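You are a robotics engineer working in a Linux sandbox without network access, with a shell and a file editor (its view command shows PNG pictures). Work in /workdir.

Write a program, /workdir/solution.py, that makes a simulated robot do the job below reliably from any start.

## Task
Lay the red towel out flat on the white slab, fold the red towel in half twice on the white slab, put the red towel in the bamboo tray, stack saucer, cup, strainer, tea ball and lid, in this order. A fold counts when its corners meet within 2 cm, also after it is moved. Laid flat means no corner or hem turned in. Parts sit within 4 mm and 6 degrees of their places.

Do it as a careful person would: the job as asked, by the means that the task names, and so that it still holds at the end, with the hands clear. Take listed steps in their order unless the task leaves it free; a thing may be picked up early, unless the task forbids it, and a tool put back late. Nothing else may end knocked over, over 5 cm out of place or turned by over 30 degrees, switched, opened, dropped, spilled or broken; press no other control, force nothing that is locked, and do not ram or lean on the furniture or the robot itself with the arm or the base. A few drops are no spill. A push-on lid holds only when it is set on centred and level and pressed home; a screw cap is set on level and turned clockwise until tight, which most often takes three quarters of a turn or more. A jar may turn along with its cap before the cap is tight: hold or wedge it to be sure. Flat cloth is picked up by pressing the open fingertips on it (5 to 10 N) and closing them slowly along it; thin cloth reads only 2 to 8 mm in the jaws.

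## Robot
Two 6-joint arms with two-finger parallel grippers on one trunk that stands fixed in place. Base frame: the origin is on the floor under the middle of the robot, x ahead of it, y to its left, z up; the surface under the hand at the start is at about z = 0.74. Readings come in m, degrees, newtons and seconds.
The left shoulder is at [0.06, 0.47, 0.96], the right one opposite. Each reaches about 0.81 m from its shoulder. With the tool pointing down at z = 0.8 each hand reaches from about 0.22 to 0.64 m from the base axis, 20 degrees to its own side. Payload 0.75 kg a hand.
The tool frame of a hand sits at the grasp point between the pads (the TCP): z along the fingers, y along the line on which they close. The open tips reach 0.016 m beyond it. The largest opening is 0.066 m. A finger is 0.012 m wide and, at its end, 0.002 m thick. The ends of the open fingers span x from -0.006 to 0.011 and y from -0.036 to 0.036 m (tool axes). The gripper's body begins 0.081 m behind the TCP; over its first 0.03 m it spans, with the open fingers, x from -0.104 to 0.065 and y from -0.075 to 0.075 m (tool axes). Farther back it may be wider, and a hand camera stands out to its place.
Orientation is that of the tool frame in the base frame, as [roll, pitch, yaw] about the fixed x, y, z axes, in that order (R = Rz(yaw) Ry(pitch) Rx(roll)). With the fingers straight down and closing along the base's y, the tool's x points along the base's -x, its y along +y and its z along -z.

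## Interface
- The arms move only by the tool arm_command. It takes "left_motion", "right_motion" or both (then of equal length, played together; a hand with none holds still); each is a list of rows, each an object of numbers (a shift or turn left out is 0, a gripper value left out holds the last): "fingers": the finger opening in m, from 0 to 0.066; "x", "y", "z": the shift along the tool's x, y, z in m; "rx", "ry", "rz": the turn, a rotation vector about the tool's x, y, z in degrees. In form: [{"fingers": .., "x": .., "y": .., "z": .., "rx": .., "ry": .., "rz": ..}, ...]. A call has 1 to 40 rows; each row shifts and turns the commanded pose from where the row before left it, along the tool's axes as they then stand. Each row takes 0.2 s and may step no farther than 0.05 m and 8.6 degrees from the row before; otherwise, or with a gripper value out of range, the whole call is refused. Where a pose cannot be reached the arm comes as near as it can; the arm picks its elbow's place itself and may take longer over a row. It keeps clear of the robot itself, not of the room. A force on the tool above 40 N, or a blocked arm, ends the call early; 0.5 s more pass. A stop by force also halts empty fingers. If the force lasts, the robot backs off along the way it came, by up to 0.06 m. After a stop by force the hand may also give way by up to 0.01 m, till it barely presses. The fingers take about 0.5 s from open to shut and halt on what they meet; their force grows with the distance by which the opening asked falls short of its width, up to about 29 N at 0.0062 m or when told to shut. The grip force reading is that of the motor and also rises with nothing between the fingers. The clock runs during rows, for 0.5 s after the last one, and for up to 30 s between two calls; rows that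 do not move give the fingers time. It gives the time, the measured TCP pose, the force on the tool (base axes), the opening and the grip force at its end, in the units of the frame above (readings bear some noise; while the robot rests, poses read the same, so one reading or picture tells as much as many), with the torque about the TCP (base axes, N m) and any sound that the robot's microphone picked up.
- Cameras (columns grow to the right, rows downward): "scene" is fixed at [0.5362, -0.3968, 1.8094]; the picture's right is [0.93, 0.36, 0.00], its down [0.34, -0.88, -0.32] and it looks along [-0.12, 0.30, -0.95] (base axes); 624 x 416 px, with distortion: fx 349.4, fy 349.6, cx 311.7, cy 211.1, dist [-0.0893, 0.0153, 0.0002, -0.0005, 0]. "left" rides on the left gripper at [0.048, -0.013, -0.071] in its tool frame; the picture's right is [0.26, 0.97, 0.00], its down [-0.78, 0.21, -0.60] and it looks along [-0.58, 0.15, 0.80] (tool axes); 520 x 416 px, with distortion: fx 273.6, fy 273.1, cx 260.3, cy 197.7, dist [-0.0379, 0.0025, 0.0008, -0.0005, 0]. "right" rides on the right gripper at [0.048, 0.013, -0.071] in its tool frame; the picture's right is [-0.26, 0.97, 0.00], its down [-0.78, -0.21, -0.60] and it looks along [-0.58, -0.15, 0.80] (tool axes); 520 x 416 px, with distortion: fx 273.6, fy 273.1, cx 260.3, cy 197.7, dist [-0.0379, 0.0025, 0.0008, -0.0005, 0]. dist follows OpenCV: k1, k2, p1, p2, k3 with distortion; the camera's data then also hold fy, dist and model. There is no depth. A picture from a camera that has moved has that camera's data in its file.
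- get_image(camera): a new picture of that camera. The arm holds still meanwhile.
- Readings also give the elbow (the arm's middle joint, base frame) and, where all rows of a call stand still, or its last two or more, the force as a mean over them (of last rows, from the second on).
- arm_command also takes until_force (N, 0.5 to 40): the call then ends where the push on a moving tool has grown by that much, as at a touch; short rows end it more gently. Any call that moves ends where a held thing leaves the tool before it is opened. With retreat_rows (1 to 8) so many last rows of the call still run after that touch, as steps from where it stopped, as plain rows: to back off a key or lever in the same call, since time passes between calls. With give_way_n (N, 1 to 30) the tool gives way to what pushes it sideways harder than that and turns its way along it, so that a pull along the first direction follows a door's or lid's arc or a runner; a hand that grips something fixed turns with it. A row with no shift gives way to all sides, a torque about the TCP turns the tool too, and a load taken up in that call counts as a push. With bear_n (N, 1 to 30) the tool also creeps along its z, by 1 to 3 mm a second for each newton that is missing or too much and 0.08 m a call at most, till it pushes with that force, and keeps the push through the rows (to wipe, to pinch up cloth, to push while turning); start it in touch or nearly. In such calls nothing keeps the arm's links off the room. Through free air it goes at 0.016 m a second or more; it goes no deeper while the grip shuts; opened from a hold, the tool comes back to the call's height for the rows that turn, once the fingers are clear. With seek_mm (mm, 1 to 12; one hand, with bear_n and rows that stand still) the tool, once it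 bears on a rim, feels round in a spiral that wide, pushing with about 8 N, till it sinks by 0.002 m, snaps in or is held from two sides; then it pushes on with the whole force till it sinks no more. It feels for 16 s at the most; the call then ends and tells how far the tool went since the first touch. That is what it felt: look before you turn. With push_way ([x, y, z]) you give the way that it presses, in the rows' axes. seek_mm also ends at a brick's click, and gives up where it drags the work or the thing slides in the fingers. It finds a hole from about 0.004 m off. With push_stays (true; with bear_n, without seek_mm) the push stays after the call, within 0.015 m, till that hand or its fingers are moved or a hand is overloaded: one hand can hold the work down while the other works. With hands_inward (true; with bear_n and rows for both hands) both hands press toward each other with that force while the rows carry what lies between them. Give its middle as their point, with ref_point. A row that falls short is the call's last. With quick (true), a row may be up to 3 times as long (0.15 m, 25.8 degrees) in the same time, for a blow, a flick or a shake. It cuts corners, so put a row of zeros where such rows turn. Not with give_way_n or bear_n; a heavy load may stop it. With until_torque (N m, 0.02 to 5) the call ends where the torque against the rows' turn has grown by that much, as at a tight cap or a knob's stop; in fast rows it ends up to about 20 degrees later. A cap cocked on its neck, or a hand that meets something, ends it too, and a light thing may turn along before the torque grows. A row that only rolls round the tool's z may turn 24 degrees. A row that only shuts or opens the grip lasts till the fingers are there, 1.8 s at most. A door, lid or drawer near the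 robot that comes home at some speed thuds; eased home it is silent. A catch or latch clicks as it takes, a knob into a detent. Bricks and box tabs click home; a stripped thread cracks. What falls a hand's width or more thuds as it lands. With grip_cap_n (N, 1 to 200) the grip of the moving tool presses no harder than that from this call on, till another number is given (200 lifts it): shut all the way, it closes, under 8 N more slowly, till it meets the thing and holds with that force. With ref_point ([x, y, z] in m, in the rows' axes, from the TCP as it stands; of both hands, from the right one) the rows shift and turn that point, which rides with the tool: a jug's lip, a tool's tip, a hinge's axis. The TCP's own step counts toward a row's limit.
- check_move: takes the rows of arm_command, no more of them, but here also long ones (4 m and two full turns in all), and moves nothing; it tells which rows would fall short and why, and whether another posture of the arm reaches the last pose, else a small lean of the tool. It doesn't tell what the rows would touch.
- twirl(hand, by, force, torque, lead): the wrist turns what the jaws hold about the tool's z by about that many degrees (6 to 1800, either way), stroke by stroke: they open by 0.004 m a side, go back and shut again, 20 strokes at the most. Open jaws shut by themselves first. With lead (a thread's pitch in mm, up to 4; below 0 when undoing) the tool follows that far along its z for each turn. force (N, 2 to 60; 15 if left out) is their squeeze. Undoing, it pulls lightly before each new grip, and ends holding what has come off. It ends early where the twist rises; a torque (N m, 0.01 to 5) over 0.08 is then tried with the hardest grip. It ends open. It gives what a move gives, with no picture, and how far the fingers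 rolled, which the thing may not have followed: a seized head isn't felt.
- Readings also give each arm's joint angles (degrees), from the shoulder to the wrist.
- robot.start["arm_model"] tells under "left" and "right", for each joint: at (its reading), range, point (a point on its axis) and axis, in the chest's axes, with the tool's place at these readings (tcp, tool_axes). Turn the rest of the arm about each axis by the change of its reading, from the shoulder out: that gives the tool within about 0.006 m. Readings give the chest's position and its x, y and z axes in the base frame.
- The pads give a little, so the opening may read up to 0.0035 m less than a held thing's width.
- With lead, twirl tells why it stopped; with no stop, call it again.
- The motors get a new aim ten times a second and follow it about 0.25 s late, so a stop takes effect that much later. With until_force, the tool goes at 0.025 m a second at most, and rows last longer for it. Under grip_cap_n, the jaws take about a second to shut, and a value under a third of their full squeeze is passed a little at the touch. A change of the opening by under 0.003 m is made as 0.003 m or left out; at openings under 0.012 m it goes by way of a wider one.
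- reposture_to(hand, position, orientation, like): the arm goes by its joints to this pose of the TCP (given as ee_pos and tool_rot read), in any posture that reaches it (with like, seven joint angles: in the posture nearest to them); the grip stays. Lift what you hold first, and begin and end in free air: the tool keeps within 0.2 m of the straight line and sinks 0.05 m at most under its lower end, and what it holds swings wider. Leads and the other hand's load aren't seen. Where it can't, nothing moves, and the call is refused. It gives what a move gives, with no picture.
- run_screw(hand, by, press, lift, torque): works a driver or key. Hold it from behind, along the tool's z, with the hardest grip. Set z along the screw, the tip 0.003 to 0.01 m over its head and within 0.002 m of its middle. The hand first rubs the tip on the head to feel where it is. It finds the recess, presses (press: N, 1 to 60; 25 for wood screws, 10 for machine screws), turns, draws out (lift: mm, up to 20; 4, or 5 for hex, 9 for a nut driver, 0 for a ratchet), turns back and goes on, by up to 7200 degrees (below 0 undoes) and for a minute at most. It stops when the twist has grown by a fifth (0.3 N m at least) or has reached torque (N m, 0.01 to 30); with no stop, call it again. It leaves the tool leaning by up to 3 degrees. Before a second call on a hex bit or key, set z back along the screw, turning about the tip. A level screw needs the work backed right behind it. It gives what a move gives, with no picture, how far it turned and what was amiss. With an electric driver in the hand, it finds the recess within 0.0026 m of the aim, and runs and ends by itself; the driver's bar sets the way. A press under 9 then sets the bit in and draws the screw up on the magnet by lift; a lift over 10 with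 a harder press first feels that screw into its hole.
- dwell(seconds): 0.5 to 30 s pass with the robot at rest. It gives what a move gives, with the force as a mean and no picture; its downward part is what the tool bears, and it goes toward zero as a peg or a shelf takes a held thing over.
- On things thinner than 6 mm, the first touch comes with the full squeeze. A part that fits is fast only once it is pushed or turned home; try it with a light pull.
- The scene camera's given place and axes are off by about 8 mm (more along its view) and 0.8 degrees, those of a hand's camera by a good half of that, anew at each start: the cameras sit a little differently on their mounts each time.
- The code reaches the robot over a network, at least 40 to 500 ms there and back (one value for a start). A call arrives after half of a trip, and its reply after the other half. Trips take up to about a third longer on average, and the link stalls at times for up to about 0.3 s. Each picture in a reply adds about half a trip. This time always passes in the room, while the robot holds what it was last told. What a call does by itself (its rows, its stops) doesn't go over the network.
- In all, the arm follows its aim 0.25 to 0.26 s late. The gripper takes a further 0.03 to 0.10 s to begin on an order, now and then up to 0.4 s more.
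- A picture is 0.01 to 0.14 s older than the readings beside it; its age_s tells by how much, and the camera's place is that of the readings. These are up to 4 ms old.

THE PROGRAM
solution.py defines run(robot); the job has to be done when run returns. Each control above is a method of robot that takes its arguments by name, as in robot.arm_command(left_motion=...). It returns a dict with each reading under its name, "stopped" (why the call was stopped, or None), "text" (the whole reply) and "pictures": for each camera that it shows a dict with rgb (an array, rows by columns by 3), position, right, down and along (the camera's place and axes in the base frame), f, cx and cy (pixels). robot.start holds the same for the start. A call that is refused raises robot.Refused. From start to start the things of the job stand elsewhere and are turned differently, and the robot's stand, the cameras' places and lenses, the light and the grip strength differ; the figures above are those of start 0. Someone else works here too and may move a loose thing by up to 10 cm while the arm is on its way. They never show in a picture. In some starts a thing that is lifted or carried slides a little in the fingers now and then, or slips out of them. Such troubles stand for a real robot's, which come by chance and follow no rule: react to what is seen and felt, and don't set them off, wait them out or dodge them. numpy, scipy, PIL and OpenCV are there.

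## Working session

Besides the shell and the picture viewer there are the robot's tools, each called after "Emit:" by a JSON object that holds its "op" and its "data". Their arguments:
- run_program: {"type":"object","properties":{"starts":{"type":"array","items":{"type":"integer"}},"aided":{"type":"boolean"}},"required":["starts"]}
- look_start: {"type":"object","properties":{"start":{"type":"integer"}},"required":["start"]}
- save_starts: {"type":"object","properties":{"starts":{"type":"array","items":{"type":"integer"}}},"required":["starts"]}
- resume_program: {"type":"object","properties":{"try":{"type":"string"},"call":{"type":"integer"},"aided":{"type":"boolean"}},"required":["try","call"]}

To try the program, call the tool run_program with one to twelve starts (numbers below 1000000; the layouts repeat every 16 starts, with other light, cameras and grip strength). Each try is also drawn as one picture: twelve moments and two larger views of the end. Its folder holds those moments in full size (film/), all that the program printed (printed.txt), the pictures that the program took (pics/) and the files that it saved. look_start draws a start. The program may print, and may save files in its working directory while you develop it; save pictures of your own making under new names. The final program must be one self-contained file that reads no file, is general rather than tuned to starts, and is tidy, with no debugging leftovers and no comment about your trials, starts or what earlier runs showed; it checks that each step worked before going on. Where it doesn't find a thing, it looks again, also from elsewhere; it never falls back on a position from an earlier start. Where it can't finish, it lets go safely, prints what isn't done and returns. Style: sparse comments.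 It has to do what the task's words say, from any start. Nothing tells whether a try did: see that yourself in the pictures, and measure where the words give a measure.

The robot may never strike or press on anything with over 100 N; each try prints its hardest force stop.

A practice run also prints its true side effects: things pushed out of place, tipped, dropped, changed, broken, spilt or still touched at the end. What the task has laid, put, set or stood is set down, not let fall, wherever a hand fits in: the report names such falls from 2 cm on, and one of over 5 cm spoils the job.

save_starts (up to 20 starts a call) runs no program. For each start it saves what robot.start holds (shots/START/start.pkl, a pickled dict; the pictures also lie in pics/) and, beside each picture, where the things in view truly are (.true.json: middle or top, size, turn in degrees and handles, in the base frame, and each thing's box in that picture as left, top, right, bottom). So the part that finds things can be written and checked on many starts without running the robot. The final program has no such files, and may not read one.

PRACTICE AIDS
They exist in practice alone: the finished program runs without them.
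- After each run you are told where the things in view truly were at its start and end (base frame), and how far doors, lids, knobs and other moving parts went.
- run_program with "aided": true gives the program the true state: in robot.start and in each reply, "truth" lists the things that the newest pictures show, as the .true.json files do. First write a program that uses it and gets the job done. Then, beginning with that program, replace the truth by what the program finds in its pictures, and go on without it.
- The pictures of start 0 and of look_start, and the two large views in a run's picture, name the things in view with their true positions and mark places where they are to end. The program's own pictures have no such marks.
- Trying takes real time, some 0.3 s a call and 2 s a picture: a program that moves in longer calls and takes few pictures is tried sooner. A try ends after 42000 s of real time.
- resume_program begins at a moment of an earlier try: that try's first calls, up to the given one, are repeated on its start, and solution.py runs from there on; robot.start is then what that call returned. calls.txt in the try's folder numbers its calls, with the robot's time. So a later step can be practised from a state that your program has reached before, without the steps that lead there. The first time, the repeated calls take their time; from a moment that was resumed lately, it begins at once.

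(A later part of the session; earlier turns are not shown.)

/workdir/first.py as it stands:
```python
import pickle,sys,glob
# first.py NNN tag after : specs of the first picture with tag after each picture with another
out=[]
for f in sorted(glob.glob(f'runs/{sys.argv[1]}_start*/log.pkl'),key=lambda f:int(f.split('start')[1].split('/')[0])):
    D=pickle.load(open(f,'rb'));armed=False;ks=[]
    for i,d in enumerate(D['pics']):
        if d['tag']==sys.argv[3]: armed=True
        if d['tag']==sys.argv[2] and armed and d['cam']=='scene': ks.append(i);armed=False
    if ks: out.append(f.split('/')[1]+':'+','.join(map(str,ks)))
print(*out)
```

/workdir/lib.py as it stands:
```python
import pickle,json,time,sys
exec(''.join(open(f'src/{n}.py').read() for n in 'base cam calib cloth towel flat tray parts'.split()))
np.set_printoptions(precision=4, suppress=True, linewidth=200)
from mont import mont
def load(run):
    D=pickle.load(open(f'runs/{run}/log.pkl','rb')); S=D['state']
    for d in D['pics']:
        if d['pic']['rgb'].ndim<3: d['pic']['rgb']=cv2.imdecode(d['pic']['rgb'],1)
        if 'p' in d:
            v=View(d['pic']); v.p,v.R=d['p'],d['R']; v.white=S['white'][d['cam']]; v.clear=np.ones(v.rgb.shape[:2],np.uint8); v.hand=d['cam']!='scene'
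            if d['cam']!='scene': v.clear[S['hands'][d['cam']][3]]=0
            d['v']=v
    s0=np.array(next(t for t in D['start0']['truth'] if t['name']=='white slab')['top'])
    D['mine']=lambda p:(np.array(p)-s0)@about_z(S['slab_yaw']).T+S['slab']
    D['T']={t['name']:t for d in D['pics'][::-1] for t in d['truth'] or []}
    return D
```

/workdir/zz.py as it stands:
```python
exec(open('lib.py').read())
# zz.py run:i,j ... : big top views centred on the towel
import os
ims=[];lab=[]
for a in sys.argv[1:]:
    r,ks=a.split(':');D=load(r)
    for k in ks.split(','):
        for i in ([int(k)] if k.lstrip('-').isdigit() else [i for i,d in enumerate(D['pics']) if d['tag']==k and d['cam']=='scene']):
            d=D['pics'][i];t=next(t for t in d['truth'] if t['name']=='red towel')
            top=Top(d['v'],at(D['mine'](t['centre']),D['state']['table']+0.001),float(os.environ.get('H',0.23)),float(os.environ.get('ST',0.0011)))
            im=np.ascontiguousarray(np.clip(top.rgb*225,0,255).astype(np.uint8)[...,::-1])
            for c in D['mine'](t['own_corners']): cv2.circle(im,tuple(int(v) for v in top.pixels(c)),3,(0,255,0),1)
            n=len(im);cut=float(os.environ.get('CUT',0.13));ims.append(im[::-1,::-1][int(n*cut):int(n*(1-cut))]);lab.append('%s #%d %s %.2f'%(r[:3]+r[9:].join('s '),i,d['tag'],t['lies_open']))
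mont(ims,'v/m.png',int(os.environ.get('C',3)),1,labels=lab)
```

View /workdir/v/m.png

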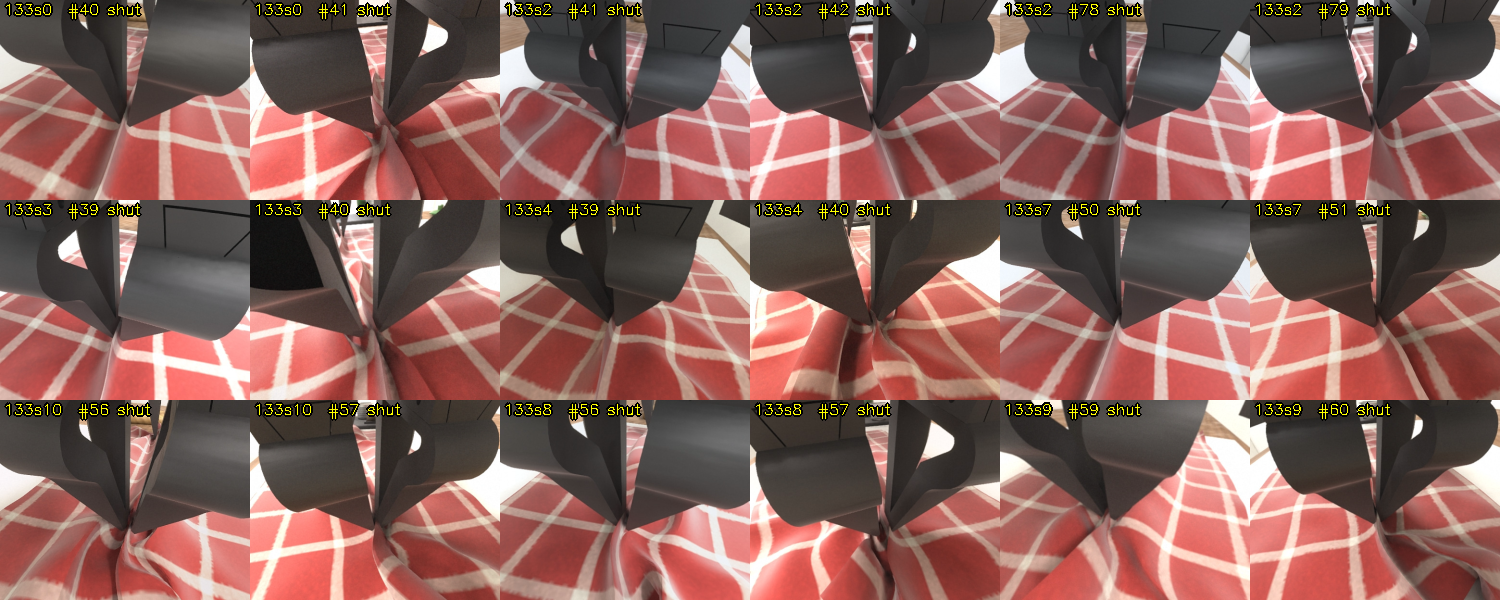

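```bash
cd /workdir && H=.25 ST=.0025 C=8 CUT=0.1 python3 zz.py $(python3 first.py 133 smooth taut)
```

```text
(no output)
```

View /workdir/v/m.png

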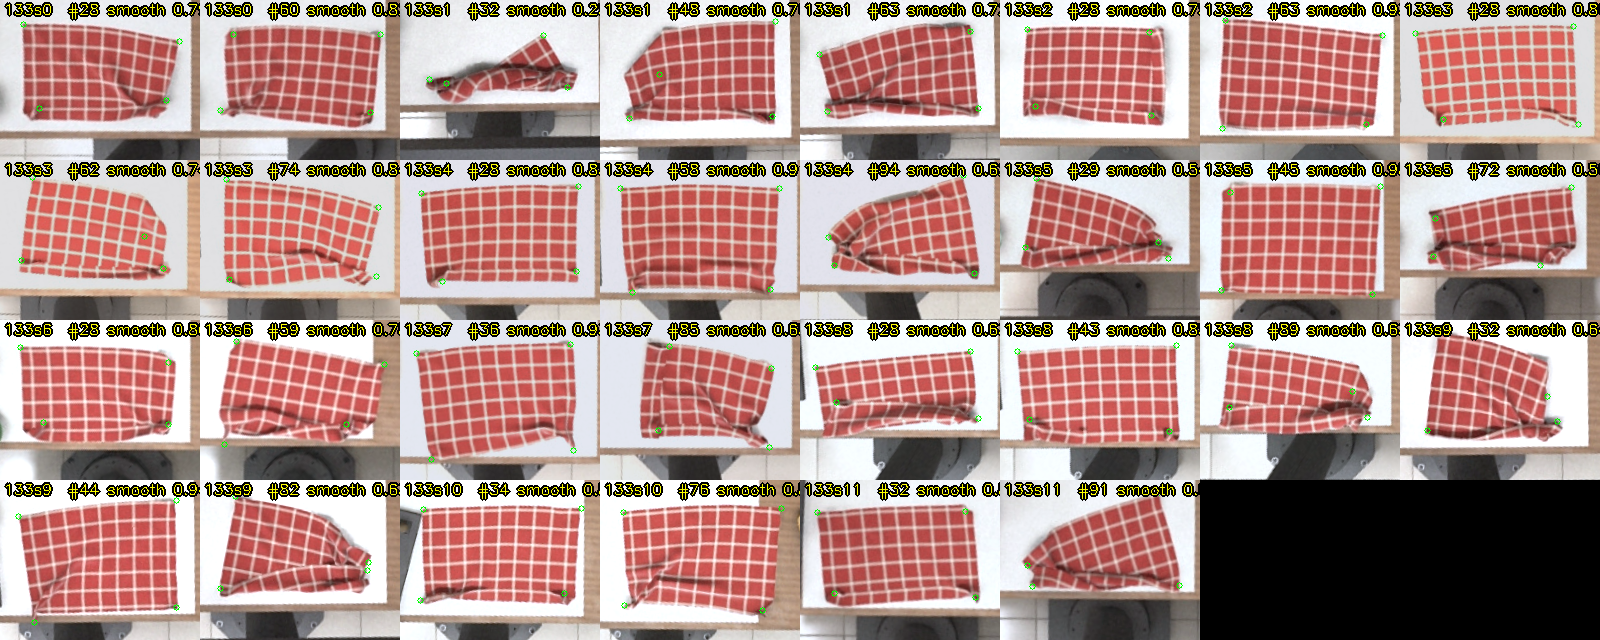

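```bash
cd /workdir && wc -l src/*.py && cat src/fold.py && cat src/main.py
```

```text
   299 src/base.py
   120 src/calib.py
   118 src/cam.py
   159 src/cloth.py
   162 src/dev.py
    28 src/e1.py
    28 src/e10.py
    29 src/e11.py
    33 src/e12.py
    15 src/e13.py
    29 src/e14.py
    27 src/e15.py
    30 src/e16.py
    32 src/e17.py
    23 src/e18.py
    20 src/e19.py
    53 src/e2.py
    17 src/e20.py
    15 src/e21.py
    38 src/e22.py
    29 src/e23.py
    23 src/e24.py
    11 src/e25.py
    31 src/e26.py
    21 src/e27.py
    13 src/e28.py
    16 src/e29.py
    17 src/e3.py
    23 src/e30.py
    23 src/e31.py
    16 src/e32.py
    36 src/e33.py
    14 src/e34.py
     4 src/e35.py
    26 src/e36.py
    18 src/e4.py
     7 src/e40.py
    10 src/e41.py
    24 src/e42.py
    17 src/e43.py
    37 src/e44.py
    15 src/e45.py
     7 src/e46.py
    26 src/e47.py
    38 src/e48.py
     7 src/e49.py
    44 src/e5.py
    21 src/e50.py
    28 src/e51.py
    31 src/e52.py
    34 src/e53.py
     8 src/e54.py
    25 src/e55.py
    46 src/e56.py
    13 src/e57.py
    23 src/e58.py
    53 src/e6.py
    22 src/e7.py
    35 src/e8.py
     8 src/e9.py
   283 src/flat.py
   141 src/fold.py
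   173 src/fold_old.py
    20 src/main.py
   181 src/parts.py
    45 src/ridge.py
   304 src/tea.py
   311 src/tea_roll.py
   135 src/towel.py
    74 src/tray.py
    73 src/x.py
  3915 total


# ---------------------------------------------------------------- folding

TOWARD = -75.0      # heading in which the second fold is laid and drawn into the tray
ROLL = 36.0


class Ridge:
    """A line of the towel across the heading yaw, which each hand pinches up at its place to the left of the middle."""

    def __init__(self, rig, middle, yaw, places, tilt=0.0):
        self.rig, self.middle, self.yaw, self.places, self.tilt = rig, at(middle, rig.table), yaw, places, tilt
        self.sides = {h: min((90, -90), key=lambda a: abs(wrap(yaw + a - h.bearing(middle)))) for h in places}

    def poses(self, ahead, height, roll=0.0):
        """The jaws stand across the line, and the fingers point back by roll."""
        poses = {}
        for h, left in self.places.items():
            p = self.middle + ahead * direction(self.yaw) + left * direction(self.yaw + 90) + height * UP
            poses[h] = p, h.ease(p, turned(np.radians(roll) * direction(self.yaw + 90)) @ tool(self.yaw + self.sides[h], self.tilt), 2)
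        return poses

    def move(self, path, **options):
        """Along a path of (way ahead, height, roll, gap). Cloth that shifts in the jaws may stop a call."""
        for _ in range(4):
            if self.rig.go({h: [(*self.poses(*point[:3])[h], point[3]) for point in path] for h in self.places}, **options):
                break
            path = path[min(np.argmin([abs(point[3] - h.gap) for point in path]) for h in self.places):]

    def lead(self, path, step=0.014, **options):
        draw(self.rig, [self.poses(*point) for point in path], step=step, **options)

    def pinch(self, path, force):
        """Comes down to the start of the path, gathers the cloth along it, and eases off to shut."""
        (ahead, height, roll, gap), hands = path[0], list(self.places)
        self.move([(ahead, height + rise, roll, gap) for rise in (0.07, 0.015)])
        self.rig.settle(hands, 0.002)
        self.move(path[:1], step=0.005, free=False)
        for h in hands: print('   down', h.name, ((h.tip - h.goal[0]) * 1000).round(1), 'tilt %.0f' % np.degrees(np.arccos(-h.pose[1][2, 2]))) #D
        self.move(path[:1] + path, press=force)
        for h in hands: self.rig.look(h, 'half shut') #D
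        self.move([(*path[-1][:3], 0)] * 2, free=False)
        for h in hands: print('   shut', h.name, ((h.tip - h.goal[0]) * 1000).round(1), h.gap); self.rig.look(h, 'shut') #D
        if not all(map(holds, hands)):
            raise Slip

    def hang(self, length, roll=0.0):
        """Lifts the ridge backward, which drags the front half clear of the table without curling it."""
        self.lead([(-back * length, up * length, back * roll) for back, up in ((0.06, 0.2), (0.27, 0.5), (0.54, 0.75), (0.77, 0.9), (0.85, 1.15))])

    def lay(self, start, yaw, swing, way, first, last):
        """Swings the hanging cloth onto the table so that its hems trail, and draws it out that way, from the first roll to the last."""
        self.middle, self.yaw = at(start, self.rig.table), yaw
        self.lead([(0, swing[0][1] + rise, first) for rise in (0.01, 0)], rest=3)
        self.show('hang', []) #D
        self.lead([(*point, first) for point in swing[1:]], 0.15, turn=20, quick=True)
        self.show('touch', []) #D
        self.lead(np.linspace([*swing[-1], first], [way, 0.006, last], 4)[1:])
        self.show('down', []) #D
        self.middle += way * direction(yaw)

    def release(self):
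        self.move([astride(out, 0.006 + rise, gap) for gap, out, rise in
                   ((0.012, 0, 0), (0.03, 0, 0), (0.03, 0.018, 0.002), (0.03, 0.036, 0.01), (0.03, 0.042, 0.06))], step=0.01, free=False)

    def show(self, tag, hands=True): #D
        layers(self.rig, tag, self.middle, self.yaw) #D
        for h in (self.places if hands is True else hands): self.rig.look(h, tag) #D


def astride(ahead, height, gap):
    """The rolled jaws with their lower fingertip there."""
    return ahead - np.cos(np.radians(ROLL)) * gap / 2, height + np.sin(np.radians(ROLL)) * gap / 2, ROLL, gap


def folded(rig, size, yaw):
    """The towel as it lies, if it has this size and straight sides."""
    sheet = Sheet(stand_back(rig), size, yaw)
    layers(rig, 'FOLD', sheet.middle, sheet.yaw, False) #D
    if np.abs(np.r_[sheet.lack, sheet.waist] + 0.002).max() > 0.013 or sheet.dents.max() > 0.012:
        raise Slip
    return sheet


def first_fold(rig, sheet):
    """Pinches the towel up along its middle and lays it down toward the robot."""
    ridge = Ridge(rig, sheet.middle, sheet.yaw + 180, {h: -0.115 * h.side for h in rig.hands}, 12)
    layers(rig, 'flat', ridge.middle, ridge.yaw) #D
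    ridge.pinch([(0, 0, 0, gap) for gap in np.linspace(0.06, 0.016, 7)], 3.0)
    ridge.hang(0.125)
    ridge.lay([0.57, lane(rig)], 180.0, [(0, 0.145), (0.115, 0.09), (0.16, 0.06)], 0.215, 0, ROLL)
    ridge.release()
    return folded(rig, (LONG, SHORT / 2), 0.0)


def second_fold(rig, strip):
    """A pinch would take the top layer alone, so both hands first push the middle up into an arch."""
    def pins(span, height):
        return {h: (at(strip.middle - 0.017 * direction(strip.yaw) + span / 2 * direction(strip.yaw + 90 * h.side), rig.table + height),
                    tool(strip.yaw - 90 * h.side, 37), OPEN) for h in rig.hands}

    rig.go({h: [pins(0.12, height)[h] for height in (0.08, 0.018)] for h in rig.hands})
    rig.settle(rig.hands, 0.002)
    rig.go({h: [pins(span, 0.003)[h] for span in (0.12, 0.12, 0.12, 0.062)] for h in rig.hands}, step=0.005, rest=1, press=5)
    print('pins', [((h.tip - pins(0.062, 0)[h][0]) * 1000).round(1) for h in rig.hands]) #D
    rig.go({h: [pins(0.062, 0.02)[h], pins(0.085, 0.08)[h]] for h in rig.hands}, step=0.015)
    rig.look(rig.right, 'arch') #D
    strip = Sheet(stand_back(rig), (LONG - 0.05, SHORT / 2))
    layers(rig, 'arched', strip.middle, strip.yaw - 90, False) #D
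    ridge = Ridge(rig, strip.middle + 0.006 * direction(strip.yaw + 90), strip.yaw - 90, {rig.right: 0.0})
    ridge.pinch([(0, 0.001, 0, gap) for gap in np.linspace(0.058, 0.016, 7)], 2.0)
    ridge.show('pinched', []) #D
    ridge.hang(0.155, 30)
    ridge.lay(rig.slab + [-0.14, 0.05, 0], TOWARD, [(0, 0.185), (0.125, 0.125), (0.19, 0.07)], 0.245, 30, 0)
    ridge.move([(gap / 2, 0.007, 0, gap) for gap in (0.012, 0.03, 0.05, OPEN)] + [(OPEN / 2, 0.08, 0, OPEN)], step=0.012, free=False)
    ridge.show('freed') #D
    return folded(rig, (LONG / 2, SHORT / 2), TOWARD + 90), ridge


def stow(rig, packet, ridge):
    """Takes the packet by its raised fold and draws it into the tray over the near rim."""
    centre, yaw = find_tray(rig)
    path = [astride(0.8 * gap, 0.004, gap) for gap in np.linspace(OPEN, 0.012, 8)]
    ridge.move([astride(0.065, height, OPEN) for height in (0.07, 0.015)])
    rig.settle([rig.right], 0.002)
    ridge.move([astride(0.065, 0.004, OPEN)], step=0.005, free=False)
    ridge.show('before') #D
    ridge.move(path, step=0.006, free=False)
    ridge.show('half shut') #D
    ridge.move([astride(0.002, 0.006, 0)] * 2, free=False)
    ridge.show('shut') #D
    ridge.lead([(0.02, 0.03, ROLL), (0.06, 0.05, ROLL)])
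    ridge.middle, ridge.yaw = centre + 0.006 * direction(yaw + 90), yaw
    ridge.lead([(-0.13, 0.05, ROLL), (-0.04, 0.05, ROLL)])
    ridge.show('rim') #D
    ridge.lead([(0.02, 0.04, ROLL), (0.068, 0.014, ROLL)])
    ridge.show('down') #D
    ridge.middle += 0.068 * direction(yaw) + 0.008 * UP
    ridge.release()
    return folded(rig, (SHORT / 2, LONG / 2), yaw)


# ---------------------------------------------------------------- the job

def put_towel_away(rig):
    """Lays the towel flat, folds and stows it, and starts over whenever a step has not come out well."""
    was_flat = False
    for _ in range(12):
        if rig.last['clock'] > LIMIT: break #D
        try:
            folded_before, was_flat = was_flat, False
            slide_tray(rig, aside(rig), 0.025)
            sheet = flatten(rig, folded_before)
            t = truth(rig, reply=rig.seen); print('FLAT', t and t['lies_open'], t and t['top_z'], rig.last['clock']) #D
            was_flat = True
            return stow(rig, *second_fold(rig, first_fold(rig, sheet)))
        except (Slip, Trouble):
            failed(rig) #D
            put_down(rig)
    raise Trouble('the towel did not come out neatly folded')
```

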